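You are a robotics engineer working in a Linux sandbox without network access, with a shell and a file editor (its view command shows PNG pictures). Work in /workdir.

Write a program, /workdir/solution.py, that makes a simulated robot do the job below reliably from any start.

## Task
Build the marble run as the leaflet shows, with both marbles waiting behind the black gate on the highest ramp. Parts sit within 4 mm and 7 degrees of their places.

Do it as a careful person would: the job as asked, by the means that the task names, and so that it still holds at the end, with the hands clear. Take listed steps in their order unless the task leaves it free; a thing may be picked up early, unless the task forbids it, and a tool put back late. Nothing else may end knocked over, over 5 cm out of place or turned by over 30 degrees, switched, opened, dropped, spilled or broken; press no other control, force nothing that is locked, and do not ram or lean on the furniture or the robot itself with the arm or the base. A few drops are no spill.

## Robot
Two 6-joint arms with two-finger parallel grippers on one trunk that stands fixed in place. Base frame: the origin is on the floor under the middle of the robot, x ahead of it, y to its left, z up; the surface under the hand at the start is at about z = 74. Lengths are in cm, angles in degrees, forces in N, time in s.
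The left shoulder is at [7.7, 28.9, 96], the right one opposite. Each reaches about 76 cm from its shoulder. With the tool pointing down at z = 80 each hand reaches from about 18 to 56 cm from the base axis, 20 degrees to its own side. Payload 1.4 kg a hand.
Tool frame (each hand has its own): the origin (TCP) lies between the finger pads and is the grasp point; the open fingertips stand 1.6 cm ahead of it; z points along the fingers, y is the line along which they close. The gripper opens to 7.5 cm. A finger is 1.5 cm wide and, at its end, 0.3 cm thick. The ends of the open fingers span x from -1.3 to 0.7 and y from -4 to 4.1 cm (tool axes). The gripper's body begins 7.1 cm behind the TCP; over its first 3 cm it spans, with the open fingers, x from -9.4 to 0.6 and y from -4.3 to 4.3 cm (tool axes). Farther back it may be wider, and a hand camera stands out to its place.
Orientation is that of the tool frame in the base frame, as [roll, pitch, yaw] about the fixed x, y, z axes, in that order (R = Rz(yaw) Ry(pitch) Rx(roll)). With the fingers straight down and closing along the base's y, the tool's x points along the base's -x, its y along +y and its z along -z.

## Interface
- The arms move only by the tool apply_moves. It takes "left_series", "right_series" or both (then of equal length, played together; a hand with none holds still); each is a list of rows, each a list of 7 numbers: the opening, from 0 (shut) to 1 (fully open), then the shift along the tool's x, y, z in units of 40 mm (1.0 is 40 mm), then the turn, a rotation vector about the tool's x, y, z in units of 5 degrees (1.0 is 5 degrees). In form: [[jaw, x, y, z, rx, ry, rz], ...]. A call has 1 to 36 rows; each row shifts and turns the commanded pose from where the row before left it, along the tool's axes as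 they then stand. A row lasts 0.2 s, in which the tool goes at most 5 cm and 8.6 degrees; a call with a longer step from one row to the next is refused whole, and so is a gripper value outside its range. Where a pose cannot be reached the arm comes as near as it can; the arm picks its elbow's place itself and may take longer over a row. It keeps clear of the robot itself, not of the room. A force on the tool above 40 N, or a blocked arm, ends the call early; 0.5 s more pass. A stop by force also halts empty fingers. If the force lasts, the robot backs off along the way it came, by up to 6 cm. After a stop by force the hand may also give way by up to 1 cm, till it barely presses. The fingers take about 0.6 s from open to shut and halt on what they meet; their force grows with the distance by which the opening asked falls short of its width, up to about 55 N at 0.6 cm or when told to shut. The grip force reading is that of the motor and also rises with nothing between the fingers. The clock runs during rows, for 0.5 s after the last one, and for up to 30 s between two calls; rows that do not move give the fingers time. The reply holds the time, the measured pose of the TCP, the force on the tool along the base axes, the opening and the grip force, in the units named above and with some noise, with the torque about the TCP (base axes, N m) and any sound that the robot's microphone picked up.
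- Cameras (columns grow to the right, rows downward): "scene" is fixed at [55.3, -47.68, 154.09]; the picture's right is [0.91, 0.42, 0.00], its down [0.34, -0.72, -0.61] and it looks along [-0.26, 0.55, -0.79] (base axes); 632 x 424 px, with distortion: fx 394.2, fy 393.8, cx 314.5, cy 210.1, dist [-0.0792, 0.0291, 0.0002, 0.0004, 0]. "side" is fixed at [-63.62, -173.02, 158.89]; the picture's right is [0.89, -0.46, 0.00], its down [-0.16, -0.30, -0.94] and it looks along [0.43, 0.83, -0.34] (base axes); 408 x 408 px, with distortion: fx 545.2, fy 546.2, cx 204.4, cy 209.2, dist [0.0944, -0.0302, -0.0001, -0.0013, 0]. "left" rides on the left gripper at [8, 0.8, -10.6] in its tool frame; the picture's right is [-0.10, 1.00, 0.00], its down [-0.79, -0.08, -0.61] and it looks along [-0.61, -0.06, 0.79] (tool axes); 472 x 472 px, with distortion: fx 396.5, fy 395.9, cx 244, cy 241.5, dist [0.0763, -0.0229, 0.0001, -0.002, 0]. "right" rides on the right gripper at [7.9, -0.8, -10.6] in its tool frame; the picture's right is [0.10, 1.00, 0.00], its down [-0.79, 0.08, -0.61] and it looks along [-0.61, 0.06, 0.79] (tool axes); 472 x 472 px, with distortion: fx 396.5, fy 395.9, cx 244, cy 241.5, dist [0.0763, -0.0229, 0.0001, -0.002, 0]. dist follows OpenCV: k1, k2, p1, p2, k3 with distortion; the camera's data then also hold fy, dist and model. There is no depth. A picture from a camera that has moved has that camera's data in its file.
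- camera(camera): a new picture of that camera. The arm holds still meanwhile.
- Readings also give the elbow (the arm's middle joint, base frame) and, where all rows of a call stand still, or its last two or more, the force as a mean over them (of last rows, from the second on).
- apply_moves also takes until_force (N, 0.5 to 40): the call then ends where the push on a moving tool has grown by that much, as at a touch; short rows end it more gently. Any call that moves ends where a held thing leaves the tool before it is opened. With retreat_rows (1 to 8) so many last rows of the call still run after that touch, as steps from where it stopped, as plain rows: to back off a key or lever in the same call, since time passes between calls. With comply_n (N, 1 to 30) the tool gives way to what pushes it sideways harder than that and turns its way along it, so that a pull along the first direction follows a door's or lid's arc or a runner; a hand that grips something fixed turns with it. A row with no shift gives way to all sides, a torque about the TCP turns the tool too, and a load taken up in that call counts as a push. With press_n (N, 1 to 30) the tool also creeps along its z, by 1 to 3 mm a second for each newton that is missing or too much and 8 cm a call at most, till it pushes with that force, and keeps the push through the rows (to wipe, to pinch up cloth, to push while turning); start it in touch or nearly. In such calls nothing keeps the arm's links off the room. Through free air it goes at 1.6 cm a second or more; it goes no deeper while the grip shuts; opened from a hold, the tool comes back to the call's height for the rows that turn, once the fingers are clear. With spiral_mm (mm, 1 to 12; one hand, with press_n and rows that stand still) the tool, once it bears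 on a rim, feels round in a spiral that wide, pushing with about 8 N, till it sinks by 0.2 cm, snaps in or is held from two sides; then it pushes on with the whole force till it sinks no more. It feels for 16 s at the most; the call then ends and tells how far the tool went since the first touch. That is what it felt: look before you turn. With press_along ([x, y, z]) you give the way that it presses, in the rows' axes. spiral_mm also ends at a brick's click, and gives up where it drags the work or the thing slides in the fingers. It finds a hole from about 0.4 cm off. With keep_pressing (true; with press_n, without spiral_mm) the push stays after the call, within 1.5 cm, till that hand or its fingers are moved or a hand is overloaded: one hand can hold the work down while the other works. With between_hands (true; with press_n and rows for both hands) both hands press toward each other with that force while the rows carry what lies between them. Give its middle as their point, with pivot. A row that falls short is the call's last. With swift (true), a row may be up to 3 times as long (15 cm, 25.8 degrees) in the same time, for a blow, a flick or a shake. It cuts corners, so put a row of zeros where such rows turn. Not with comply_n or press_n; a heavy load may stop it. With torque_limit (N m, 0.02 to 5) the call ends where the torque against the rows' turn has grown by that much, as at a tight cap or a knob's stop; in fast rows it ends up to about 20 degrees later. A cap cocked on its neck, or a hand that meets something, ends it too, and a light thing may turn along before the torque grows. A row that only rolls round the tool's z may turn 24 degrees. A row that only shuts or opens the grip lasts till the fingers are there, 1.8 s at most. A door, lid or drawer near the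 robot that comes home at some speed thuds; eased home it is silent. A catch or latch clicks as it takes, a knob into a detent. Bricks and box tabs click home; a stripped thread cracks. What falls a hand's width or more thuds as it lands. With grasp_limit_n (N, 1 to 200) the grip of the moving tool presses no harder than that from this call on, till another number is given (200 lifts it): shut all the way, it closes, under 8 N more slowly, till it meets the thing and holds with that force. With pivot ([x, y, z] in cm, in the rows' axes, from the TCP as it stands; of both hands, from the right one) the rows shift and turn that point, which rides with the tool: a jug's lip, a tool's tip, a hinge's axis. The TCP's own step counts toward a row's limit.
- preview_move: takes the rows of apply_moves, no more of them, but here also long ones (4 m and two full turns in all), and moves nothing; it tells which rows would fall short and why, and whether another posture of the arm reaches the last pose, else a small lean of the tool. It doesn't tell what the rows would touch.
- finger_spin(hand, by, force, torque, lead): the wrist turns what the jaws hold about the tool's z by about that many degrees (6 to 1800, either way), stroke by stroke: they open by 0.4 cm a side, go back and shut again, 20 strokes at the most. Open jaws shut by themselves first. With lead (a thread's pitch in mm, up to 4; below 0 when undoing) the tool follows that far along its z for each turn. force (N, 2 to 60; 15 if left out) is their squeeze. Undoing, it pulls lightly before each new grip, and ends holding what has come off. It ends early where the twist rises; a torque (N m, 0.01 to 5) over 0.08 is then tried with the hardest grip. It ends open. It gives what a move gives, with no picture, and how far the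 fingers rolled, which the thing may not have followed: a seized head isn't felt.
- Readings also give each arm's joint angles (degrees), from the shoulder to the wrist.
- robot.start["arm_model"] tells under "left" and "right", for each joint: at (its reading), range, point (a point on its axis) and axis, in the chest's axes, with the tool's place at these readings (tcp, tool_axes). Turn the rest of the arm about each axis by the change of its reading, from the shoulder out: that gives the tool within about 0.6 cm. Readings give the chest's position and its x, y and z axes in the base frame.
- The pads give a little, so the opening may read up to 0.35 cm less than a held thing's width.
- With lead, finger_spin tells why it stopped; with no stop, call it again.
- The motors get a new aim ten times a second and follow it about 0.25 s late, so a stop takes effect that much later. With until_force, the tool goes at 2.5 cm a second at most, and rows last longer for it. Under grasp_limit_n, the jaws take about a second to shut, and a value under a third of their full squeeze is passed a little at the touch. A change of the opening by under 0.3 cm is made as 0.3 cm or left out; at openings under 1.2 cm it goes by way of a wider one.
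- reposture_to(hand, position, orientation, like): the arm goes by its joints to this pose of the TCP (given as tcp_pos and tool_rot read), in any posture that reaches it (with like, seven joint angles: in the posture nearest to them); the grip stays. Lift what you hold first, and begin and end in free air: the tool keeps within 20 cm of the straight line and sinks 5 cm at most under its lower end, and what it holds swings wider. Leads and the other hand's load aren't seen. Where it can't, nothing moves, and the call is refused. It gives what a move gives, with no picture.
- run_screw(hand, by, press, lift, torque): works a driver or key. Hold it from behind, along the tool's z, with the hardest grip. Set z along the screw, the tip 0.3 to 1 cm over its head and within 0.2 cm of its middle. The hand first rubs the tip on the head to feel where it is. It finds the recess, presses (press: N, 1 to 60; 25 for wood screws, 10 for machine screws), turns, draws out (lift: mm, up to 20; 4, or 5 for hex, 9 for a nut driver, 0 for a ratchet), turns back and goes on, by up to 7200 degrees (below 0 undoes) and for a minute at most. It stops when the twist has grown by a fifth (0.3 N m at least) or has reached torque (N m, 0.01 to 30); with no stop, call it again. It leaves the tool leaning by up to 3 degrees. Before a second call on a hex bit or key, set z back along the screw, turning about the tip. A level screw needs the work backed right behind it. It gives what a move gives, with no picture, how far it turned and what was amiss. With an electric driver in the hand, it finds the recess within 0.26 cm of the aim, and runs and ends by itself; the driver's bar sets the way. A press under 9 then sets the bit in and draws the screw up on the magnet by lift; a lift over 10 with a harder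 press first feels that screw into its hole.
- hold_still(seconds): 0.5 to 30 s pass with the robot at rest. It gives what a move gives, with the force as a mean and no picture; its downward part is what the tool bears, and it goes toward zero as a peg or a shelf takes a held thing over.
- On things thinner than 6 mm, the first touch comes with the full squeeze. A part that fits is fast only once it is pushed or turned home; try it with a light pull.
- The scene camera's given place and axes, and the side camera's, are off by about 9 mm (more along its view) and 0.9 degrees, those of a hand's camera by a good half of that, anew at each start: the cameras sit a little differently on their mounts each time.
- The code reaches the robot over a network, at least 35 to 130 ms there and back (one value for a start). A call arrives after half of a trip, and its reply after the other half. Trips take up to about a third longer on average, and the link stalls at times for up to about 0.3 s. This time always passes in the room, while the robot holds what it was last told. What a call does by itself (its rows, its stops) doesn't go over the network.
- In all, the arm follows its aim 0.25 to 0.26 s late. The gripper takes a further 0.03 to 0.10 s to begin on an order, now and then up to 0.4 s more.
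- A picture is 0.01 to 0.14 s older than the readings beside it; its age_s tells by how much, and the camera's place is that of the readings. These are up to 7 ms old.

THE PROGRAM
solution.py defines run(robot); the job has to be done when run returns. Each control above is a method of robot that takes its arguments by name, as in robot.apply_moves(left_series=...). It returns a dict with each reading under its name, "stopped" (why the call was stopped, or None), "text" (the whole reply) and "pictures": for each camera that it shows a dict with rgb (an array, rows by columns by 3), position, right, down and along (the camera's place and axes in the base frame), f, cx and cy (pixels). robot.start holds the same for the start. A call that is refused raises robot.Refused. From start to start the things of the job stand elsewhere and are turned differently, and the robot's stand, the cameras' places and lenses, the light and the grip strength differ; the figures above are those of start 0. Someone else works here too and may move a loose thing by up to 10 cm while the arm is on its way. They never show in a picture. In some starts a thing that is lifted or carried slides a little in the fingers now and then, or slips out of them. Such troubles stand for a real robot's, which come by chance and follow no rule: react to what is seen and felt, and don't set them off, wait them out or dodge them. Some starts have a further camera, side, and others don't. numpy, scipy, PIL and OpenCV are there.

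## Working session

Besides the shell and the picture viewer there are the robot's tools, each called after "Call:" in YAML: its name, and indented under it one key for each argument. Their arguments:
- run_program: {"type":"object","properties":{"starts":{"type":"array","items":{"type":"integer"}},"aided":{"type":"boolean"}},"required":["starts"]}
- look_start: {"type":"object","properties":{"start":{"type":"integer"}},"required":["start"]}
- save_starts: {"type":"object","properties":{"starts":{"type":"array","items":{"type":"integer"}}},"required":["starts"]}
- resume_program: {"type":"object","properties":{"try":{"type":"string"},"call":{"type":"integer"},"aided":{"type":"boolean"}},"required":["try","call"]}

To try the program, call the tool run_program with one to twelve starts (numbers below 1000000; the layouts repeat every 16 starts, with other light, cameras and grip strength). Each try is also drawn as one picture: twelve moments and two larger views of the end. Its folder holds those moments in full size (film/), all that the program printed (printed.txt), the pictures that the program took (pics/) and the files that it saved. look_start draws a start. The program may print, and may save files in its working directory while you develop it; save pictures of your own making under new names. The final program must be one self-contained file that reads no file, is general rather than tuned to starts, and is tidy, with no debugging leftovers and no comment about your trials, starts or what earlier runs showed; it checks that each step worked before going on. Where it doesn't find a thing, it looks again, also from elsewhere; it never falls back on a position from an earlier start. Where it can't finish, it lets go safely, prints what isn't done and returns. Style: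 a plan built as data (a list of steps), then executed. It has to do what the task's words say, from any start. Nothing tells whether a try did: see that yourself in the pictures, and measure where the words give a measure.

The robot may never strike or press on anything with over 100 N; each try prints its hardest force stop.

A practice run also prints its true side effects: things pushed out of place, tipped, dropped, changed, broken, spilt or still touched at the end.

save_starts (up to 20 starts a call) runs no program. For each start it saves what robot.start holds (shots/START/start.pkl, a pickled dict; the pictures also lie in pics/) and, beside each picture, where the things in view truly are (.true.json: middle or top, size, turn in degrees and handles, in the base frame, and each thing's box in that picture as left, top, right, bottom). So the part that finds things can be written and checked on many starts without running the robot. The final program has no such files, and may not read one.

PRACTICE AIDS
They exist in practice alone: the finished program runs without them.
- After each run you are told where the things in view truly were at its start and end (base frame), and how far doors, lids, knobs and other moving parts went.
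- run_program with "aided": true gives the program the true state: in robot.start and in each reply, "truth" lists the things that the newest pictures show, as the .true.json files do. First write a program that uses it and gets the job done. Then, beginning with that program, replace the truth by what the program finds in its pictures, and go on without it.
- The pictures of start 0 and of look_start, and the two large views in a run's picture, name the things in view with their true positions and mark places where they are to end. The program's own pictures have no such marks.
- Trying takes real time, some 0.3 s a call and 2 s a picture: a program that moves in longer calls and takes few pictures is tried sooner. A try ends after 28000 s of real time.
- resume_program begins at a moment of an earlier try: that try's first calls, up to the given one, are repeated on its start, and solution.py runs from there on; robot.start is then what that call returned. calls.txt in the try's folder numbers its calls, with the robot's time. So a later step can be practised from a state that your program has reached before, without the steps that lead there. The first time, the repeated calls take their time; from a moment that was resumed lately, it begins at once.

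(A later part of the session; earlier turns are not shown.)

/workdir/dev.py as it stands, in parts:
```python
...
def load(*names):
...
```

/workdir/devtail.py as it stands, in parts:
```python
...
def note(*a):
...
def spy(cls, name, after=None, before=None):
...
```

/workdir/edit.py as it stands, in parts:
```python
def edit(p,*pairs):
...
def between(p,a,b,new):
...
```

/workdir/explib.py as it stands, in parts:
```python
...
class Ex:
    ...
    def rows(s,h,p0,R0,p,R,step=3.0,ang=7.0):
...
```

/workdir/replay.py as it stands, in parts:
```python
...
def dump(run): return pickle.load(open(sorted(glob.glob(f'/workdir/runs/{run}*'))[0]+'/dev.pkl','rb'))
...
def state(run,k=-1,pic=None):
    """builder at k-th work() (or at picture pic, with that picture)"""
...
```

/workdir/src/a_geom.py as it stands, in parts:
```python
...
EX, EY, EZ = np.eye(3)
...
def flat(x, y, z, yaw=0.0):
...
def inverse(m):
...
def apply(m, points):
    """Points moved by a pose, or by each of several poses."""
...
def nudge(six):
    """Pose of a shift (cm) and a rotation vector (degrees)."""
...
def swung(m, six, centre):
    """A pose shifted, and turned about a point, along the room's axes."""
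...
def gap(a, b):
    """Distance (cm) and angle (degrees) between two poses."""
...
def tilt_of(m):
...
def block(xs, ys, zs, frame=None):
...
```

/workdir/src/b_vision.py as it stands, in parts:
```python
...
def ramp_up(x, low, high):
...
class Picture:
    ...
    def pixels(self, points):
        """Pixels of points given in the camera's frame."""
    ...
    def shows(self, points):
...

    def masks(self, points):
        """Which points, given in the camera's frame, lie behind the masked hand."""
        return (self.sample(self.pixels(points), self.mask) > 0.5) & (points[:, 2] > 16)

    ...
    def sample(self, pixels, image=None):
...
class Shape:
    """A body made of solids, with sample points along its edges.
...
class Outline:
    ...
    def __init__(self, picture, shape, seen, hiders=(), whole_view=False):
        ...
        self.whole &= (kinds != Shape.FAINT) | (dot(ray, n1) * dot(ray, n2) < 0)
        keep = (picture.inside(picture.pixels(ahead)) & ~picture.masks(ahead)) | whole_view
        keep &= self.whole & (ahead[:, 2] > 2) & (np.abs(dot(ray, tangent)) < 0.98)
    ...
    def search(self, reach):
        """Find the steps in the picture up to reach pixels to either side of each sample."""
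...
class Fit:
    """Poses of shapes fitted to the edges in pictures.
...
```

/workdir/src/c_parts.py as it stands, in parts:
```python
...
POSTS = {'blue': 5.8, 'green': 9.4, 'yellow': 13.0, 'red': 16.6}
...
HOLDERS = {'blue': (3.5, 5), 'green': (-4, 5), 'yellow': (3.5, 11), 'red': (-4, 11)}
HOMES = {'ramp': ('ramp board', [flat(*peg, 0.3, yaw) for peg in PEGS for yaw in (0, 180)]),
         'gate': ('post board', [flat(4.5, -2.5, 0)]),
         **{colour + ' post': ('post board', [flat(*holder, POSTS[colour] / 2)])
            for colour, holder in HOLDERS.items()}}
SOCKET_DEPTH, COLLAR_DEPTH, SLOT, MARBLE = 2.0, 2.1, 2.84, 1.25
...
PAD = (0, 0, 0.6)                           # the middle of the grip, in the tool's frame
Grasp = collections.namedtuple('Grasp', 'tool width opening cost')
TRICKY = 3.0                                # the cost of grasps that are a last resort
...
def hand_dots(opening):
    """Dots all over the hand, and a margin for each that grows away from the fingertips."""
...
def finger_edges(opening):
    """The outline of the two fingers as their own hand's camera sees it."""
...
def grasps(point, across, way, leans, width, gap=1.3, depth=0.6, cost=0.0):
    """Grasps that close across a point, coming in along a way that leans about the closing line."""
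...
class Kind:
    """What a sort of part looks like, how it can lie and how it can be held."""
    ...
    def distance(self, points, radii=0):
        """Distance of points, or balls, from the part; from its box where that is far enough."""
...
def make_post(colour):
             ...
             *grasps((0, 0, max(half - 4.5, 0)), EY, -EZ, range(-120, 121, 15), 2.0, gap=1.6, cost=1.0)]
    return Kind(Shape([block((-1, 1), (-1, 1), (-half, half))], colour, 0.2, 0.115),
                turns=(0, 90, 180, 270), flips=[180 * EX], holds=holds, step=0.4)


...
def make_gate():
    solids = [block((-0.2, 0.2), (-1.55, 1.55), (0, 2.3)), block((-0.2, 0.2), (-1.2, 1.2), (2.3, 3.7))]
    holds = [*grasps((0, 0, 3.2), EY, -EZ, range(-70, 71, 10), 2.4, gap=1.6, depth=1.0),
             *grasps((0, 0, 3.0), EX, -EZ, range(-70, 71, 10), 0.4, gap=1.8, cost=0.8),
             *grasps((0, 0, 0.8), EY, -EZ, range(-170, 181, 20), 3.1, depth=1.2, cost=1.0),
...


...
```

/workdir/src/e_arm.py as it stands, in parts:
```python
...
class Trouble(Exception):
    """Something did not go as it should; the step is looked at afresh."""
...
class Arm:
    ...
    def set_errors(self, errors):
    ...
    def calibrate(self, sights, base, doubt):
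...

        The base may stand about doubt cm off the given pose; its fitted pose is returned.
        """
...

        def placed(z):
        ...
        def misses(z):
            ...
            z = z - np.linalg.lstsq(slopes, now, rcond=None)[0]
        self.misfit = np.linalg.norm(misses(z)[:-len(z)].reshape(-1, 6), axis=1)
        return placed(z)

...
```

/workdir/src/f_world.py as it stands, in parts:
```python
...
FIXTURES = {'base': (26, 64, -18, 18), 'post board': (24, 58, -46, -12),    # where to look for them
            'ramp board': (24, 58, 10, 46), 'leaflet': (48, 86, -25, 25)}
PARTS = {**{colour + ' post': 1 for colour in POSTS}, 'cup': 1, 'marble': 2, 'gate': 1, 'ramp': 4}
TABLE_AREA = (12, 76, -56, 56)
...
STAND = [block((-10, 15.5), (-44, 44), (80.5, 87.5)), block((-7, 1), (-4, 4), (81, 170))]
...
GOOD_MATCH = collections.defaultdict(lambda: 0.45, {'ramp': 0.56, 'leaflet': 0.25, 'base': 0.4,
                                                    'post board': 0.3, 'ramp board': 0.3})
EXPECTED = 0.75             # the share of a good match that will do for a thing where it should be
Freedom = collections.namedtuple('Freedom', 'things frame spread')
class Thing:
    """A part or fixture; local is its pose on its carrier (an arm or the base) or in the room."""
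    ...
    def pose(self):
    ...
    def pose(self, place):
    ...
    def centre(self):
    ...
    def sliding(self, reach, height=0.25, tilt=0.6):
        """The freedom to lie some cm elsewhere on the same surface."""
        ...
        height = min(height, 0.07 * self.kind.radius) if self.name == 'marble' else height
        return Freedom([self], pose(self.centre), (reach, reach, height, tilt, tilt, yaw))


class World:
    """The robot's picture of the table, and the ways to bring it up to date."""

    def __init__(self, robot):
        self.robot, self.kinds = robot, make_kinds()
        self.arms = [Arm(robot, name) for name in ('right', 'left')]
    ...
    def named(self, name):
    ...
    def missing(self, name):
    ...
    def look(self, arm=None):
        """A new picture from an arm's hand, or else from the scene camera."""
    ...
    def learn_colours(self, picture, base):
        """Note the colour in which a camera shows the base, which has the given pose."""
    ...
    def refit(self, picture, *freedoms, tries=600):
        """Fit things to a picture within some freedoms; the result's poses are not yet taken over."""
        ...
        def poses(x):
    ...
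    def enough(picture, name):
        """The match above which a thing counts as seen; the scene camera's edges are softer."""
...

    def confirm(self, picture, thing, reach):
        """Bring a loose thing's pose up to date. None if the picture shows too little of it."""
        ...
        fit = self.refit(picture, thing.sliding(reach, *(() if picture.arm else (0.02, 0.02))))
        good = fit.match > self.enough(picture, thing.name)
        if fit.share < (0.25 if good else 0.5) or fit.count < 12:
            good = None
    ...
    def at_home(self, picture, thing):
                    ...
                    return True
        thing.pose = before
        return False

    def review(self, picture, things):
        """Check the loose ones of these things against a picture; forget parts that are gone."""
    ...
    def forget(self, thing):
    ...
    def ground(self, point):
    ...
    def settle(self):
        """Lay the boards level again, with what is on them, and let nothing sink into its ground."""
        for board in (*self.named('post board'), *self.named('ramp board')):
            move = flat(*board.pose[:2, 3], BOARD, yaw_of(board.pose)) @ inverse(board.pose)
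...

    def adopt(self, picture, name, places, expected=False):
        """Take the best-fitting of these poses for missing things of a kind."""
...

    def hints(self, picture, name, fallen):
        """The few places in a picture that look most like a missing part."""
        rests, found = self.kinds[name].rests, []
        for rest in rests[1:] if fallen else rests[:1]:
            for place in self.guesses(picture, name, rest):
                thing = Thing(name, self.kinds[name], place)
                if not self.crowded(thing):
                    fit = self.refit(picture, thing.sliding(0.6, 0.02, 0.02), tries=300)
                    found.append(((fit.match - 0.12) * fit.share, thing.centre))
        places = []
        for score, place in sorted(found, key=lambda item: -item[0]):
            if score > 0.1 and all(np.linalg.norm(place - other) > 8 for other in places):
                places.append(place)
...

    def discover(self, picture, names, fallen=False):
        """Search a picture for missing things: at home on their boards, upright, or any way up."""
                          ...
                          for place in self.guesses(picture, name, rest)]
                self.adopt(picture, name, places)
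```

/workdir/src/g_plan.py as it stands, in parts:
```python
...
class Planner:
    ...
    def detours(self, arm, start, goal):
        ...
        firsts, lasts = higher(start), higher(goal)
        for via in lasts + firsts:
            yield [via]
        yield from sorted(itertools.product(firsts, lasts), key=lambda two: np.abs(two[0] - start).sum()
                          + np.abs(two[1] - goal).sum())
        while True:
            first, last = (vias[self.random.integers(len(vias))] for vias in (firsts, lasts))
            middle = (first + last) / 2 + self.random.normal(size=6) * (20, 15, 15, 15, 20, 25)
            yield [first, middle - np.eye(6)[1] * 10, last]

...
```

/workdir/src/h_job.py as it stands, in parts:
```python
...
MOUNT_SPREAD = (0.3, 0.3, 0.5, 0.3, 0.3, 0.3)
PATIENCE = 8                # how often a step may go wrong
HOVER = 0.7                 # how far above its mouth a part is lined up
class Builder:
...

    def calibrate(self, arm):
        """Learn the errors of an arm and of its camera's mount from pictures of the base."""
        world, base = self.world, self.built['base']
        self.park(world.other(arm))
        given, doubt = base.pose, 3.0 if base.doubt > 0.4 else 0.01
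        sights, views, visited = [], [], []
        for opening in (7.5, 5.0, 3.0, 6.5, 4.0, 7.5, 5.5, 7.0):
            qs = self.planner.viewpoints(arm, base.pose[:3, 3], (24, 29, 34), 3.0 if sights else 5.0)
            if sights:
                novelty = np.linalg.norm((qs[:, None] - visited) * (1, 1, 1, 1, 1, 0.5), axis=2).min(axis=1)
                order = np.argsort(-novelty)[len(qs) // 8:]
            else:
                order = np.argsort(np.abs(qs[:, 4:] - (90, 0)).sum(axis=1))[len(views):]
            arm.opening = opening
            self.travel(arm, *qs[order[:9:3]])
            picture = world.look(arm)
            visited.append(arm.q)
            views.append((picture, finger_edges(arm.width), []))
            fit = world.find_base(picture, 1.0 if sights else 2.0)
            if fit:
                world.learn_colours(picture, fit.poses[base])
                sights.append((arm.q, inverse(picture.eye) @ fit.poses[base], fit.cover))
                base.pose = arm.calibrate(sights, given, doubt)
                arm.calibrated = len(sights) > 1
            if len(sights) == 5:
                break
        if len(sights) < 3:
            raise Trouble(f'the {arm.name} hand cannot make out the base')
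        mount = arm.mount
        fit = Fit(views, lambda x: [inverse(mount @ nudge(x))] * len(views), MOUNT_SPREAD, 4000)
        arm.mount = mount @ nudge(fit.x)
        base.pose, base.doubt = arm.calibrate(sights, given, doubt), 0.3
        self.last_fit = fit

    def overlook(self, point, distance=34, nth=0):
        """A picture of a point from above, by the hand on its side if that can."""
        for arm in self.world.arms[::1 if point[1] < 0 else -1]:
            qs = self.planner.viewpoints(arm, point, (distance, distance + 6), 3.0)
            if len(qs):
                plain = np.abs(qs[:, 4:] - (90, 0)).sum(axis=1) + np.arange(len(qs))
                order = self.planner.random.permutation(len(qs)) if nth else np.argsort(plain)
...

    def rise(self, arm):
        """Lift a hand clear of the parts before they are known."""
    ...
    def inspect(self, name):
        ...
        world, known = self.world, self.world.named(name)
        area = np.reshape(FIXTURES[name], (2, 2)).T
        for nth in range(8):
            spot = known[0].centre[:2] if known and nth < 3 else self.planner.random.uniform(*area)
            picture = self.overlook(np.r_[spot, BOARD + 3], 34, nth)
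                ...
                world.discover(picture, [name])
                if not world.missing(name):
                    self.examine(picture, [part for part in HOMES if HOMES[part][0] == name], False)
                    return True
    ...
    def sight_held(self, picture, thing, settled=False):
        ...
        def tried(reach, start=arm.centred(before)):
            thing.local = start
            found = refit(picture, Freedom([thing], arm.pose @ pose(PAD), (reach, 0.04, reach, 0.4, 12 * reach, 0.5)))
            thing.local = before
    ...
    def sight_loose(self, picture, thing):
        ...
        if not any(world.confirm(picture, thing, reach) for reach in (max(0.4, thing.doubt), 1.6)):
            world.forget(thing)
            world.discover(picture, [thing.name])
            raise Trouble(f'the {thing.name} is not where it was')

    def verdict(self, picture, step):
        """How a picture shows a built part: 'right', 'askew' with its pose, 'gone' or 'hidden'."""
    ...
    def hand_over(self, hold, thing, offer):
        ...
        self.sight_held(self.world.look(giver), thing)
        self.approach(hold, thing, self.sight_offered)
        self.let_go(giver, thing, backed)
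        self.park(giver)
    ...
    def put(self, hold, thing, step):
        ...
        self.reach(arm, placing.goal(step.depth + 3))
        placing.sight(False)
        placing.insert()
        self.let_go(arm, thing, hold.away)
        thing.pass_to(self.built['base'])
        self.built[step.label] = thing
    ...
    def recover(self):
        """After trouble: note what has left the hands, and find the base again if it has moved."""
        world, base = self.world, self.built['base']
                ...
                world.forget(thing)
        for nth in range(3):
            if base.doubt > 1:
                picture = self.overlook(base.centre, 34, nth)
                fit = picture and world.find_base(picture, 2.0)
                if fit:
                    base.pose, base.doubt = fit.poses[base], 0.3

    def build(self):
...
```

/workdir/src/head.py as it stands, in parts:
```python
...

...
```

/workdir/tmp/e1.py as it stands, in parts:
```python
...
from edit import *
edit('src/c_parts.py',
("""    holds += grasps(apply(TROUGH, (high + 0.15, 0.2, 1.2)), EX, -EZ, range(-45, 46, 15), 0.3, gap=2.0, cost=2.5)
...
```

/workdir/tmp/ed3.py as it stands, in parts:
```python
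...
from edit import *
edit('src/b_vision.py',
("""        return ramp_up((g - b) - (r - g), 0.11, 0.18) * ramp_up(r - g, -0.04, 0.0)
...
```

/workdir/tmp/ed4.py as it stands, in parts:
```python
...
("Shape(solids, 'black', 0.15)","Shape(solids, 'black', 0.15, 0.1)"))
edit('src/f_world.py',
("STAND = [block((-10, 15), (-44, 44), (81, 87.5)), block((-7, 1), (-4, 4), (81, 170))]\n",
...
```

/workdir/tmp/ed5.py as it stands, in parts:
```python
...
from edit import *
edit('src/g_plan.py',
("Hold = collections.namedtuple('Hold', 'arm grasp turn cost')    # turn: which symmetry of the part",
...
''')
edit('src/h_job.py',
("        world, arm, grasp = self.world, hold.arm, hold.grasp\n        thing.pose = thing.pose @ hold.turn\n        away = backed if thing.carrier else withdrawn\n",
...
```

View /workdir/tmp/m.png

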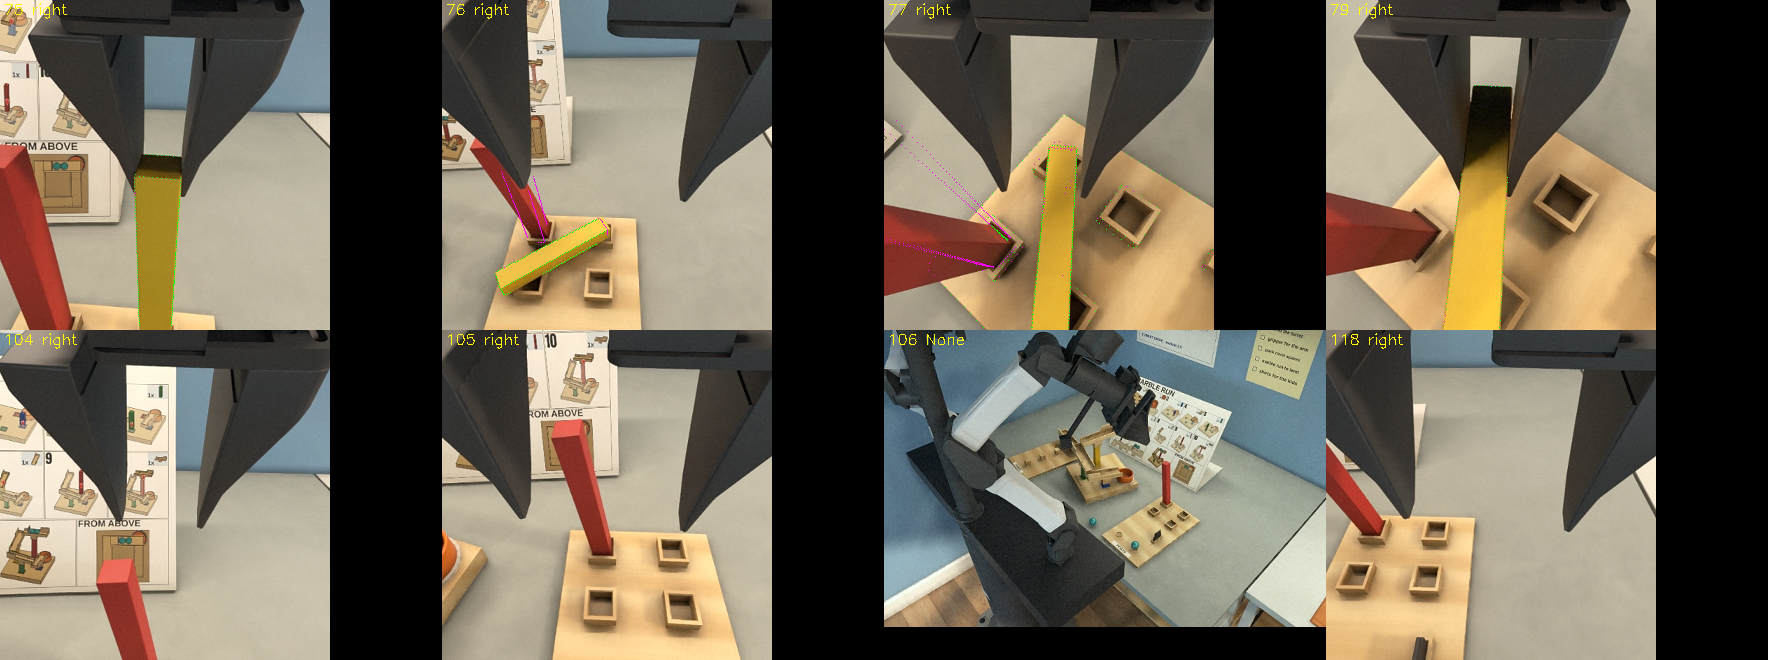

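```bash
cd /workdir && python3 - <<'E'
from replay import *
D=dump('031_start11'); print(D.keys())
for k in (70,76,105,118):
    S=D['shots'][k]; print(k,[(t['name'],t['centre'],t['yaw'],t['tilt']) for t in S.get('truth',[]) if t['name'] in('red post','post board')])
E
cat tmp/t6.py; cat edit.py; cat devtail.py | head -70
```

```text
dict_keys(['shots', 'end', 'truth', 'states', 'start', 'sends', 'exp'])
70 [('red post', [49.2, -30.6, 83.2], -92.0, 0), ('post board', [38.0, -34.1, 75.1], -92.0, 0)]
76 [('red post', [49.3, -29.4, 83.2], -92.0, 9), ('post board', [38.0, -34.1, 75.1], -92.0, 0)]
105 [('red post', [49.3, -29.4, 83.2], -92.0, 9), ('post board', [38.0, -34.1, 75.1], -92.0, 0)]
118 [('red post', [49.3, -29.4, 83.2], -92.0, 9), ('post board', [38.0, -34.1, 75.1], -92.0, 0)]
import sys; sys.path.insert(0,'/workdir'); sys.path.insert(0,'/workdir/tmp')
exec(open('/workdir/tmp/t4.py').read().split("if __name__")[0])
b=world(12); w=b.world
m=min(w.named('marble'),key=lambda t:t.centre[0])
def tower():
    for step in PLAN[:-1]:
        things=[t for t in w.named(step.part) if t not in b.built.values() and t is not m]
        thing=things[0]; thing.pose=b.built[step.on].pose@step.seat; thing.pass_to(b.built['base']); b.built[step.label]=thing
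G=list(GUARDED); GUARDED.clear()
def go():
  R=Rotation.random(60000,np.random.default_rng(1)).as_matrix(); R=R[R[:,2,2]<-0.5]
  for depth,opening in ((0.9,4.1),(1.1,3.5),(1.3,3.4)):
   for arm in w.arms[:1]:
    T=np.tile(np.eye(4),(len(R),1,1)); T[:,:3,:3]=R; T[:,:3,3]=m.centre; T=T@pose((0.15,0,-depth))
    q,room=arm.joints_for(T); ok=room>2; T,q,room=T[ok],q[ok],room[ok]
    dots,radii=hand_dots(opening); P=apply(T,dots)
    guard=np.min([s.distance(P).min(axis=1) for s,g in G],axis=0)
    table=(P[...,2]-radii).min(axis=1)-TABLE
    k=np.flatnonzero((guard>0.3)&(table>0.0)); 
    cl=w.clearance(arm,q[k],opening,[m])
    k,cl=k[cl>0.05],cl[cl>0.05]
    o=np.argsort(-guard[k])[:4]
    print(depth,arm.name,len(T),len(k))
    for i in o: print('   guard %.1f table %.2f cl %.2f room %.0f'%(guard[k[i]],table[k[i]],cl[i],room[k[i]]),'x',T[k[i]][:3,0].round(2),'y',T[k[i]][:3,1].round(2),'z',T[k[i]][:3,2].round(2),q[k[i]].round(0))
go(); tower(); print('tower'); go()
def edit(p,*pairs):
    p='/workdir/'+(p if p.endswith('tail.py') or '/' in p or p=='extra.py' else 'src/'+p); s=open(p).read()
    for a,b in pairs:
        assert a in s,(p,a); s=s.replace(a,b)
    open(p,'w').write(s)
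def between(p,a,b,new):
    p='/workdir/src/'+p.replace('src/',''); s=open(p).read(); i=s.index(a); j=s.index(b,i) if b else len(s); open(p,'w').write(s[:i]+new+s[j:])


# ======================= dev wrapper (not in the final program)
import pickle, time, traceback
np.set_printoptions(precision=2, suppress=True, linewidth=200)
DEV = dict(fits=[], calls=0, pics=0, truth=[], log=[], t=0)
def note(*a):
    DEV['log'].append(f"[{DEV['calls']}c {DEV['pics']}p {time.process_time():.0f}s] " + ' '.join(str(x) for x in a))
class Spy:
    def __init__(s, robot): s._r = robot; s.start = robot.start; s.Refused = robot.Refused
    def __getattr__(s, n):
        f = getattr(s._r, n)
        def g(**k):
            r = f(**k); DEV['calls'] += 1; DEV['t'] = r.get('t', DEV['t'])
            if n == 'camera': DEV['pics'] += 1; DEV['data'] = r['pictures'][k['camera']]
            else: DEV['reply'] = r
            if r.get('truth'): DEV['truth'] = r['truth']
            if n != 'preview_move' and (r.get('stopped') or 'out of reach' in r.get('text', '')): note('STOP', n, r.get('stopped'), r['text'].split('\nt:')[0][:300].replace('\n', ' | '))
            return r
        return g
def spy(cls, name, after=None, before=None):
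    f = getattr(cls, name)
    def g(self, *a, **k):
        if before: before(self, *a, **k)
        r = f(self, *a, **k)
        if after: after(self, r, *a, **k)
        return r
    setattr(cls, name, g)
def _look(w, p, arm=None):
    p.n = DEV['pics']; DEV['world'] = w
    d = dict(DEV['data']); d['rgb'] = cv2.imencode('.png', np.asarray(d['rgb']), [cv2.IMWRITE_PNG_COMPRESSION, 1])[1]
    DEV.setdefault('shots', {})[p.n] = dict(data=d, arm=arm and arm.name, eye=p.eye, truth=DEV['truth'], call=DEV['calls'], fits=[], state=snapshot(DEV['builder']),
        arms=[dict(name=a.name, q=a.q, width=a.width, pose=a.pose, mount=a.mount, errors=a.errors) for a in w.arms],
        things=[(t.name, t.pose, t.carrier and t.carrier.name, t.doubt) for t in w.things])
spy(World, 'look', _look)
def _refit(w, fit, p, *fr, **k):
    if hasattr(p, 'n'):
        DEV['shots'][p.n]['fits'].append(dict(names=[t.name for t in fit.poses], starts=[t.pose for t in fit.poses], poses=list(fit.poses.values()), known=[t in w.things for t in fit.poses],
            match=fit.match, count=fit.count, share=fit.share, x=fit.x, sd=np.sqrt(np.diag(fit.cover)), spread=fit.spread,
            px=np.concatenate([o.pixels for o in fit.outlines]).astype(np.float32), hits=np.concatenate(getattr(fit, 'hits', [[]])).astype(np.float16)))
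spy(World, 'refit', _refit)
spy(Arm, 'calibrate', lambda a, r, s, b, d: note('calib', a.name, len(s), a.misfit, r[:2, 3], *( [a.errors] if len(s) >= 5 else [])))
spy(Builder, 'calibrate', lambda b, r, a: note('mount', b.last_fit.x, b.last_fit.match, b.last_fit.count))
spy(Arm, 'resync', None, lambda a: note('resync', a.name))
spy(World, 'forget', None, lambda w, t: note('forget', t.name, t.centre))
def snapshot(b):
    w = b.world; T = w.things
    ref = lambda c: None if c is None else c.name if c in w.arms else T.index(c)
    return dict(call=DEV['calls'], pic=DEV['pics'], checked=set(b.checked), woods={a and a.name: v for a, v in w.woods.items()}, built={k: T.index(t) for k, t in b.built.items() if t in T},
        things=[dict({k: v for k, v in vars(t).items() if k != 'kind'}, carrier=ref(t.carrier)) for t in T],
        arms=[{k: (tuple(v) if k == 'grasp' and v else np.copy(v) if isinstance(v, np.ndarray) else v) for k, v in vars(a).items() if k not in ('robot', 'chain')} for a in w.arms])
def _snap(b, *a):
    DEV['builder'] = b; DEV.setdefault('states', []).append(snapshot(b))
spy(Builder, 'work', None, _snap)
spy(Builder, 'survey', None, _snap)
exec(EXTRA)
_run = run
def run(robot):
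    try:
        _run(Spy(robot))
    except Exception:
        note(traceback.format_exc()); print(traceback.format_exc()[-700:])
    w = DEV.get('world'); _snap(DEV['builder']); DEV.setdefault('start', dict(robot.start))
    if w: DEV['end'] = [(t.name, t.pose, t.carrier and t.carrier.name, t.doubt) for t in w.things]
    note('end, robot time', DEV['t']); print(DEV['log'][-1])
    open('log.txt', 'w').write('\n'.join(DEV['log']) + '\n')
    pickle.dump({k: DEV.get(k) for k in ('shots', 'end', 'truth', 'states', 'start', 'sends', 'exp')}, open('dev.pkl', 'wb'))
```

```bash
cd /workdir && cat build.py; ls tmp/*exp* tmp/x*.py 2>/dev/null; grep -l preview_move tmp/*.py *.py
```

```text
"""build.py [final] | [resume RUN K(work index)|pN(picture)] [exp FILE]"""
import sys,glob,pickle,base64,zlib
import numpy as np
parts=['src/head.py']+sorted(glob.glob('src/[a-z]_*.py')); A=sys.argv
s='\n\n'.join(open(p).read().rstrip('\n')+'\n' for p in parts)
if 'final' not in A:
    extra=open('extra.py').read()
    if 'resume' in A:
        run,k=A[A.index('resume')+1:][:2]; run=sorted(glob.glob(f'runs/{run}*'))[0]; D=pickle.load(open(run+'/dev.pkl','rb'))
        S=D['shots'][int(k[1:])]['state'] if k[0]=='p' else next(x for x in D['states'][::-1] if x['call']==int(k))
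        st=dict(D['start']); st['pictures']={n:dict(p,rgb=np.zeros((8,8,3),np.uint8)) for n,p in st['pictures'].items()}; st.pop('truth',None)
        extra+='\nimport base64, zlib\nRESUME = pickle.loads(zlib.decompress(base64.b64decode(%r)))\n'%base64.b64encode(zlib.compress(pickle.dumps((st,S))))+open('resume.py').read()
        print('resume',run[5:],'call',S['call'])
    if 'exp' in A: extra+='\n'+open(A[A.index('exp')+1]).read()
    s+=open('devtail.py').read().replace('exec(EXTRA)',extra)
open('solution.py','w').write(s); compile(s,'solution.py','exec'); print(len(s.splitlines()),'lines')
tmp/x1.py
tmp/x1a.py
tmp/x2.py
tmp/x7.py
tmp/x1.py
tmp/x2.py
tmp/x7.py
devtail.py
solution.py
```

```bash
cd /workdir && cat tmp/x7.py; cat resume.py
```

```text
def run_exp(robot):
    b = Builder(robot); DEV['builder'] = b; w = b.world; out = []
    def rows_for(arm, tools):
        tools = np.array([arm.chain.tool(arm.aim), *tools])
        steps = six_of(inverse(tools[:-1]) @ tools[1:]) / (4, 4, 4, 5, 5, 5)
        return np.c_[np.full(len(steps), arm.opening / 7.5), steps].tolist()
    def preview(arm, tools):
        try: return robot.preview_move(**{arm.name + '_series': rows_for(arm, tools)})['text']
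        except robot.Refused as e: return 'REFUSED ' + str(e)
    for arm in w.arms:
        for park in [PARKS[0], np.array([-50, -35, 85, 75, 90, 0.]), np.array([-40, -40, 92, 75, 90, 0.]), np.array([-50, -30, 80, 75, 90, 0.]), *PARKS[1:]]:
            print(arm.name, park, preview(arm, arm.chain.tool(np.linspace(arm.q, park, 21)[1:]))[:230])
    arm = w.arms[0]; rng = np.random.default_rng(0)
    arm.opening = 4.1; arm.send([arm.aim] * 3)
    while len(out) < 260:
        lean, side, roll = rng.uniform(0, 65), rng.uniform(0, 360), rng.uniform(0, 360)
        R = turn(EZ * side) @ turn(EY * (180 - lean)) @ turn(EZ * roll)
        p = np.array([0, rng.uniform(-22, 0), rng.choice([75.5, 75.5, 78, 82])])
        tools = np.array([pose(p + x * EX, R) for x in np.arange(34, 9, -0.25)])
        d = STAND[0].distance(apply(tools, hand_dots(4.1)[0])).min(axis=1)
        k = np.argmax(d < 5)
        if k == 0 or k + 32 > len(tools): continue
        tools = tools[k:k + 32]; qs, room = arm.chain.solve(tools)
        if room.min() < 3: continue
        via = arm.chain.tool(np.linspace(arm.q, qs[0], 5)[1:-1])
        out.append((tools, qs, preview(arm, [*via, *tools])))
    DEV['exp'] = out
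    for o in out[:5]: print(o[2][:250])
run = run_exp
_init = Builder.__init__
def _resumed(b, robot):
    st, S = RESUME; robot.start = st; keep = Arm.resync; Arm.resync = lambda a: None
    _init(b, robot); Arm.resync = keep; DEV['calls'], DEV['pics'] = S['call'], S['pic']; DEV['start'] = st
    w = b.world; w.things = [Thing(t['name'], w.kinds[t['name']], t['local']) for t in S['things']]
    for t, d in zip(w.things, S['things']):
        c = d['carrier']; vars(t).update(d); t.carrier = None if c is None else w.things[c] if isinstance(c, int) else w.arms[c == 'left']
    for a, d in zip(w.arms, S['arms']): vars(a).update(d); a.grasp = a.grasp and Grasp(*a.grasp)
    b.checked = set(S.get('checked', S['built']))
    for k, v in S.get('woods', {}).items(): w.woods[k and w.arms[k == 'left']] = v
    b.built = {k: w.things[i] for k, i in S['built'].items()}; DEV['builder'] = b; DEV['world'] = w
Builder.__init__ = _resumed
Builder.survey = lambda b: None
```

```bash
cd /workdir && python3 - <<'E'
from replay import *
import re
for r in sorted(glob.glob('runs/02[67]*')):
    D=pickle.load(open(r+'/dev.pkl','rb'))
    if D.get('exp') is not None and len(D['exp'])>100: break
print(r); E=D['exp']; print(E[0][2][:400]); rows=[]
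for tools,qs,text in E:
    m=re.search(r'[Rr]ows? (\d+)',text)
    if not m: continue
    k=int(m.group(1))-4
    if k<1: continue
    P=apply(tools[k],hand_dots(4.1)[0]); d=STAND[0].distance(P); i=d.argmin()
    rows.append((d[i],*hand_dots(4.1)[0][i],*P[i,[0,2]],tools[k][2,3]))
R=np.array(rows); print(len(R),np.percentile(R[:,0],[0,10,25,50,75,90,100]))
for name,sel in (('camera',R[:,1]>5),('finger',(R[:,3]>-6.5)),('palm',(R[:,3]<=-6.5)&(R[:,3]>=-10.2)&(R[:,1]<5)),('rear',(R[:,3]<-10.2)&(R[:,1]<5))):
    print(name,sel.sum(),np.percentile(R[sel,0],[0,10,25,50,75,90,100]) if sel.any() else '')
sel=(R[:,3]<=-6.5)&(R[:,1]<5)&(R[:,6]<76)
print(R[sel][np.argsort(R[sel,0])][::3].round(1))
E
```

```text
runs/027_start1
right hand would fall short: row 21, 22, 23, 24, 25, 26, 27, 28, 29, 30, 31, 32, 33, 34, 35 (row 21: the arm would meet the robot's body; short by 0.4 cm and 0.0 degrees; no clear posture reaches the last pose from here)
193 [-1.76 -0.69  0.1   0.55  0.76  1.01  1.24]
camera 53 [-1.76 -1.33 -0.79  0.19  0.71  1.06  1.18]
finger 64 [0.02 0.3  0.54 0.67 0.86 0.99 1.19]
palm 63 [-0.42 -0.06  0.12  0.54  0.68  0.91  1.24]
rear 13 [-1.37 -1.24 -0.7  -0.55  0.59  1.04  1.15]
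[[ -1.3  -2.3   4.2 -14.   14.2  85.9  75.5]
 [ -0.6  -4.4   4.2 -14.   14.9  85.5  75.5]
 [ -0.2  -9.4   4.5 -10.1  15.3  83.5  75.5]
 [  0.1  -9.4   4.5 -10.1  15.6  81.6  75.5]
 [  0.3  -9.4   4.5  -6.6  15.8  82.3  75.5]
 [  0.4  -9.4   4.5  -6.6  15.9  83.8  75.5]
 [  0.5   0.6   4.6  -6.6  16.   82.3  75.5]
 [  0.6  -9.4   4.5  -6.6  16.1  85.4  75.5]
 [  0.6  -9.4   4.5  -6.6  16.1  83.9  75.5]
 [  0.7  -9.4   4.5 -10.1  16.2  85.7  75.5]
 [  0.9  -9.4   4.5  -6.6  16.4  86.3  75.5]
 [  1.   -8.6   4.2 -14.   16.5  85.9  75.5]
 [  1.1  -9.4   4.5  -6.6  16.6  86.9  75.5]
 [  1.2  -9.4   4.5  -6.6  16.7  86.9  75.5]]
```

```bash
cd /workdir && cp -r src tmp/src_031 && python3 - <<'E'
from edit import *
# --- parts
edit('c_parts.py',
("""         **{colour + ' post': ('post board', [flat(*holder, POSTS[colour] / 2)])
            for colour, holder in HOLDERS.items()}}""",
"""         **{colour + ' post': ('post board', [swung(flat(*holder, POSTS[colour] / 2), (0, 0, 0, *lean, 0),
                                                    (*holder, 0.7)) for lean in LEANS])
            for colour, holder in HOLDERS.items()}}"""),
("HOMES = {'ramp'","LEANS = list(itertools.product((0, -9, 9), repeat=2))      # how a post can stand in its holder\nHOMES = {'ramp'"),
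("Grasp = collections","CAMERA = (8, 0, -10.6)\nGrasp = collections"),
("""    return Kind(Shape([block((-1, 1), (-1, 1), (-half, half))], colour, 0.2, 0.115),""",
"""    aside = np.array([np.hypot(*apply(grasp.tool, CAMERA)[:2]) for grasp in holds])
    holds = [grasp._replace(cost=grasp.cost + end_on)       # seen end-on, a post does not show its tilt
             for grasp, end_on in zip(holds, 1.9 * ramp_up(aside, 5.5, 2.5))]
    return Kind(Shape([block((-1, 1), (-1, 1), (-half, half))], colour, 0.2, 0.115),"""),
("""*grasps((0, 0, 3.2), EY, -EZ, range(-70, 71, 10), 2.4, gap=1.6, depth=1.0),
             *grasps((0, 0, 3.0), EX, -EZ, range(-70, 71, 10), 0.4, gap=1.8, cost=0.8),""",
"""*grasps((0, 0, 3.35), EY, -EZ, range(-70, 71, 10), 2.4, gap=1.6, depth=1.05),
             *grasps((0, 0, 3.0), EX, -EZ, range(-70, 71, 10), 0.4, gap=1.8, cost=2.0),"""),
)
# --- vision
edit('b_vision.py',
('''    def masks(self, points):
        """Which points, given in the camera's frame, lie behind the masked hand."""
        return (self.sample(self.pixels(points), self.mask) > 0.5) & (points[:, 2] > 16)''',
'''    def masks(self, points, dark):
        """Which points, given in the camera's frame, lie behind the masked hand or are dark against it."""
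        return (self.sample(self.pixels(points), self.mask) > 0.5) & (dark | (points[:, 2] > 16))'''),
("~picture.masks(ahead))","~picture.masks(ahead, tints == 'black'))"))
# --- planner
edit('g_plan.py',
("""        for via in lasts + firsts:
            yield [via]
""","""        for via in lasts + firsts + PARKS:
            yield [via]
"""),
("""        while True:
            first, last""","""        yield from itertools.product(firsts[:1], PARKS, lasts[:1])
        while True:
            first, last"""),
("""            yield [first, middle - np.eye(6)[1] * 10, last]""",
"""            yield [first, middle - np.eye(6)[1] * 10, last][self.random.integers(2):]"""))
# --- arm
edit('e_arm.py',
("The base may stand about doubt cm off the given pose; its fitted pose is returned.",
 "The base may stand about doubt cm off the given pose. Returns its fitted pose and the worst misfit."),
("""        self.misfit = np.linalg.norm(misses(z)[:-len(z)].reshape(-1, 6), axis=1)
        return placed(z)""","""        return placed(z), np.linalg.norm(misses(z)[:-len(z)].reshape(-1, 6), axis=1).max()"""))
edit('./devtail.py',("len(s), a.misfit, r[:2, 3],","len(s), round(r[1], 1), r[0][:2, 3],"),
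("spy(Builder, 'calibrate', lambda b, r, a: note('mount', b.last_fit.x, b.last_fit.match, b.last_fit.count))",
 "spy(Builder, 'fit_mount', lambda b, r, a, v: note('mount', a.mount[:3, 3]))"))
between('h_job.py','    def calibrate(self, arm):','    def rise(self, arm):','''    def calibrate(self, arm):
        """Learn the errors of an arm from pictures of the base, which has to stand still meanwhile."""
        world, base, other = self.world, self.built['base'], self.world.other(arm)
        self.park(other)
        given, doubt = base.pose, 0.01 if other.calibrated else 3.0
        sights, views, visited, misfit = [], [], [], 0
        for opening in (7.5, 5.0, 3.0, 6.5, 4.0, 7.5, 5.5, 7.0):
            qs = self.planner.viewpoints(arm, base.pose[:3, 3], (24, 29, 34), 3.0 if sights else 5.0)
            if sights:
                novelty = np.linalg.norm((qs[:, None] - visited) * (1, 1, 1, 1, 1, 0.5), axis=2).min(axis=1)
                order = np.argsort(-novelty)[len(qs) // 8:]
            else:
                order = np.argsort(np.abs(qs[:, 4:] - (90, 0)).sum(axis=1))[len(views):]
            arm.opening = opening
            self.travel(arm, *qs[order[:9:3]])
            picture = world.look(arm)
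            visited.append(arm.q)
            views.append((picture, finger_edges(arm.width), []))
            fit = world.find_base(picture, 1.0 if sights else 2.0)
            if fit:
                world.learn_colours(picture, fit.poses[base])
                sights.append((arm.q, inverse(picture.eye) @ fit.poses[base], fit.cover))
                base.pose, misfit = arm.calibrate(sights, given, doubt)
            if len(sights) == 5 or misfit > MISFIT:
                break
        self.fit_mount(arm, views)
        if sights:
            base.pose, misfit = arm.calibrate(sights, given, doubt)
        if (other.calibrated and self.relocate() > 1.2) or misfit > MISFIT or len(sights) < 3:
            arm.set_errors(0 * arm.errors)
            raise Trouble(f'the {arm.name} hand does not find the base standing still')
        arm.calibrated, base.doubt = True, 0.3

    @staticmethod
    def fit_mount(arm, views):
        """Correct the pose of a hand's camera by how it sees the fingers."""
        fit = Fit(views, lambda x: [inverse(arm.mount @ nudge(x))] * len(views), MOUNT_SPREAD, 4000)
        arm.mount = arm.mount @ nudge(fit.x)

    def relocate(self):
        """Find the base afresh, and tell by how many cm it has moved."""
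        base = self.built['base']
        for nth in range(5):
            picture = self.overlook(base.centre, 34, nth)
            fit = picture and self.world.find_base(picture, 2.0)
            if fit:
                distance, angle = gap(base.pose, fit.poses[base])
                base.pose, base.doubt = fit.poses[base], 0.3
                return max(distance, angle / 3)
        raise Trouble('the base is not to be seen')

    def overlook(self, point, distance=34, nth=0):
        """A picture of a point from above, by the hand on its side if that can."""
        for arm in sorted(self.world.arms[::1 if point[1] < 0 else -1], key=lambda arm: not arm.calibrated):
            qs = self.planner.viewpoints(arm, point, (distance, distance + 6), 3.0)
            if len(qs):
                plain = np.abs(qs[:, 4:] - (90, 0)).sum(axis=1) + np.arange(len(qs))
                order = self.planner.random.permutation(len(qs)) if nth else np.argsort(plain)
                self.park(self.world.other(arm))
                arm.opening = 7.5
                self.travel(arm, *qs[order[:3]])
                return self.world.look(arm)
        return None

''')
edit('h_job.py',
("PATIENCE = 8 ","MISFIT = 4.5                # standard deviations by which a sight may disagree with the others\nPATIENCE = 8 "),
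("""                if not world.missing(name):
                    self.examine(""","""                for board in world.named(name):
                    for thing in parts:
                        thing.pose = board.pose @ inverse(known[0].pose) @ thing.pose
                    self.examine("""),
("""        area = np.reshape(FIXTURES[name], (2, 2)).T
""","""        area = np.reshape(FIXTURES[name], (2, 2)).T
        parts = [thing for thing in world.things if world.under(thing) in known]
"""),
("""            world.forget(thing)
            world.discover(picture, [thing.name])
""","""            world.forget(thing)
            world.discover(picture, [thing.name])
            if ground:
                ground.doubt = 1.5
"""),
("""        for nth in range(3):
            if base.doubt > 1:
                picture = self.overlook(base.centre, 34, nth)
                fit = picture and world.find_base(picture, 2.0)
                if fit:
                    base.pose, base.doubt = fit.poses[base], 0.3
""","""        if base.doubt > 1.2:
            self.relocate()
        for name in BOARDS:
            if any(board.doubt > 1.2 for board in world.named(name)):
                self.inspect(name)
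"""),
("and find the base again if it has moved.","and find again the fixtures that may have moved."),
("""        self.approach(hold, thing, self.sight_offered)
""","""        held = thing.local
        try:
            self.approach(hold, thing, self.sight_offered)
        except Trouble:
            thing.local = held @ hold.turn
            raise
"""),
("""        placing.sight(False)
        placing.insert()
""","""        placing.sight(False)
        arm.grasp = arm.grasp._replace(cost=arm.grasp.cost + 4)     # a second time, a new grip may do better
        placing.insert()
"""))
edit('f_world.py',
("PARTS = {**","BOARDS = ('post board', 'ramp board')\nPARTS = {**"),
("for board in (*self.named('post board'), *self.named('ramp board')):","for board in [thing for thing in self.things if thing.name in BOARDS]:"))
E
grep -n "calibrated" src/*.py
```

```text
src/e_arm.py:21:    """An arm with soft, sticky joints whose readings are off by errors that can be calibrated.
src/e_arm.py:34:        self.opening, self.calibrated, self.grasp = self.width, False, None
src/g_plan.py:26:        margin, opening = caution * (3.0 if arm.calibrated else 5.0), arm.width if load else arm.opening
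src/h_job.py:78:        given, doubt = base.pose, 0.01 if other.calibrated else 3.0
src/h_job.py:102:        if (other.calibrated and self.relocate() > 1.2) or misfit > MISFIT or len(sights) < 3:
src/h_job.py:105:        arm.calibrated, base.doubt = True, 0.3
src/h_job.py:127:        for arm in sorted(self.world.arms[::1 if point[1] < 0 else -1], key=lambda arm: not arm.calibrated):
```

```bash
cd /workdir && python3 - <<'E'
from edit import *
edit('f_world.py',
('''        return Freedom([self], pose(self.centre), (reach, reach, height, tilt, tilt, yaw))
''','''        return Freedom([self], pose(self.centre), (reach, reach, height, tilt, tilt, yaw))

    def slipping(self, reach):
        """The freedom to slide and turn between the pads. Edge-on, a gate shows only how high it is."""
        if self.name == 'gate' and self.carrier.grasp.width < 1:
            return Freedom([self], self.pose, (0.04, 0.02, reach, 0.2, 0.4, 0.5))
        return Freedom([self], self.carrier.pose @ pose(PAD), (reach, 0.04, reach, 0.4, 12 * reach, 0.5))
'''),
('''    def confirm(self, picture, thing, reach):''','''    def leaning(self, picture, thing, level):
        """The fit of a part that may lean on something, if it is clearly better than the level one."""
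        if not picture.arm or thing.name not in PARTS or thing.name == 'marble' or level.match > 0.68:
            return level
        before = thing.pose
        for reach in (1.0, 0.7, 0.3):
            spread = reach * np.array([0.5, 0.5, 1.2, 8, 8, 5])
            fit = self.refit(picture, Freedom([thing], pose(thing.centre, picture.eye[:3, :3]), spread))
            thing.pose = fit.poses[thing]
        sunk = self.ground(thing.centre)[1] - apply(thing.pose, thing.kind.corners)[:, 2].min()
        thing.pose = before
        clear = fit.match > max(level.match, GOOD_MATCH[thing.name]) + 0.13 and fit.count > 0.8 * level.count
        return fit if clear and sunk < 1.5 else level

    def confirm(self, picture, thing, reach):'''),
('''        good = fit.match > self.enough(picture, thing.name)
''','''        thing.pose = before
        fit = self.leaning(picture, thing, fit) if fit.share > 0.4 else fit
        good = fit.match > self.enough(picture, thing.name)
'''))
between('f_world.py','    def adopt(','    def hints(','''    def candidates(self, picture, name, places):
        """Things of a kind at these poses, each with its fit, the best first."""
        found = []
        for place in places:
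            thing = Thing(name, self.kinds[name], place)
            if picture.shows(thing.centre) and not self.crowded(thing):
                freedom = thing.sliding(max(0.6, thing.kind.step), *(() if picture.arm else (0.02, 0.02)))
                fit = self.refit(picture, freedom, tries=300)
                thing.pose, thing.doubt = fit.poses[thing], 0.5 if picture.arm else 1.2
                found.append((thing, fit))
        return sorted(found, key=lambda item: (0.12 - item[1].match) * item[1].share)

    def adopt(self, picture, name, places, expected=False, fallen=False):
        """Take the best-fitting of these poses for missing things of a kind."""
        found = self.candidates(picture, name, places)
        if fallen:
            found[:4] = sorted(((thing, self.leaning(picture, thing, fit)) for thing, fit in found[:4]),
                               key=lambda item: (0.12 - item[1].match) * item[1].share)
        least = self.enough(picture, name) * (EXPECTED if expected and name != 'ramp' else 1)
        for thing, fit in found:
            thing.pose = fit.poses[thing]
            if (self.missing(name) and fit.match > least and fit.share > 0.45 and fit.count > 20
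                    and (expected or fit.breadth > 1) and not self.crowded(thing)):
                self.things.append(thing)

''')
between('f_world.py','    def hints(','    def discover(','''    def hints(self, picture, name, fallen):
        """The few places in a picture that look most like a missing part."""
        rests, places = self.kinds[name].rests, []
        guesses = [place for rest in (rests[1:] if fallen else rests[:1])
                   for place in self.guesses(picture, name, rest)]
        for thing, fit in self.candidates(picture, name, guesses):
            if (fit.match - 0.12) * fit.share > 0.1 and all(np.linalg.norm(thing.centre - other) > 8
                                                            for other in places):
                places.append(thing.centre)
        return places[:2]

''')
edit('f_world.py',("                self.adopt(picture, name, places)","                self.adopt(picture, name, places, False, fallen)"))
edit('h_job.py',("refit(picture, Freedom([thing], arm.pose @ pose(PAD), (reach, 0.04, reach, 0.4, 12 * reach, 0.5)))","refit(picture, thing.slipping(reach))"))
E
sed -n '/def inspect/,/def survey/p' src/h_job.py
cat > tmp/l1.py <<'E'
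import sys; sys.path.insert(0,'/workdir')
from replay import *
D=dump('031_start11')
for homes in (True,False):
  if not homes: HOMES.pop('red post')
  for n in (104,105,118,119,129,130,140):
    b,p=state(D,pic=n); w=b.world; w.things=[t for t in w.things if t.name!='red post']; t0=time.time()
    w.discover(p,['red post'],True)
    print(homes,n,[(t.centre.round(1),round(tilt_of(t.pose))) for t in w.named('red post')],'%.1f'%(time.time()-t0))
b,p=state(D,pic=104); w=b.world; t=w.named('red post')[0]; print(w.confirm(p,t,1.6),t.centre,tilt_of(t.pose))
b,p=state(D,pic=76); w=b.world; t=w.named('red post')[0]; print(w.confirm(p,t,0.4),t.centre,tilt_of(t.pose))
w.discover(p,['yellow post'],True); print([(t.centre.round(1),round(tilt_of(t.pose))) for t in w.named('yellow post')],[(t['centre'],t['tilt']) for t in D['shots'][77]['truth'] if t['name']=='yellow post'])
E
python3 tmp/l1.py
```

```text
    def inspect(self, name):
        """Find a fixture afresh with a hand's camera, and the parts that it holds."""
        world, known = self.world, self.world.named(name)
        area = np.reshape(FIXTURES[name], (2, 2)).T
        parts = [thing for thing in world.things if world.under(thing) in known]
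        for nth in range(8):
            spot = known[0].centre[:2] if known and nth < 3 else self.planner.random.uniform(*area)
            picture = self.overlook(np.r_[spot, BOARD + 3], 34, nth)
            if picture:
                world.things = [thing for thing in world.things if thing not in known]
                world.discover(picture, [name])
                for board in world.named(name):
                    for thing in parts:
                        thing.pose = board.pose @ inverse(known[0].pose) @ thing.pose
                    self.examine(picture, [part for part in HOMES if HOMES[part][0] == name], False)
                    return True
                world.things += known
        return False

    def survey(self):
True 104 [(array([ 49. , -28.8,  83.2]), 9)] 0.4
True 105 [(array([ 48.9, -29. ,  83.3]), 9)] 0.5
True 118 [(array([ 48.8, -29.2,  83.1]), 9)] 0.4
True 119 [(array([ 51.2, -17.6,  75. ]), 90)] 10.0
True 129 [(array([ 55. , -33.6,  75.2]), 90)] 6.0
True 130 [] 1.6
True 140 [(array([ 55.1, -33.6,  75.1]), 90)] 6.1
False 104 [] 3.0
False 105 [] 3.4
False 118 [(array([ 53.4, -25.5,  82.2]), 7)] 2.0
False 119 [(array([ 51.2, -17.6,  75. ]), 90)] 9.0
False 129 [(array([ 55. , -33.6,  75.2]), 90)] 9.9
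False 130 [] 2.6
False 140 [(array([ 55.1, -33.6,  75.1]), 90)] 9.9
True [ 49.02 -28.83  83.25] 9.344059869407559
True [ 49.19 -28.88  83.1 ] 9.298291161280382
[(array([ 45.6, -32.5,  76.6]), 90)] [([45.7, -33.1, 77.3], 90)]
```

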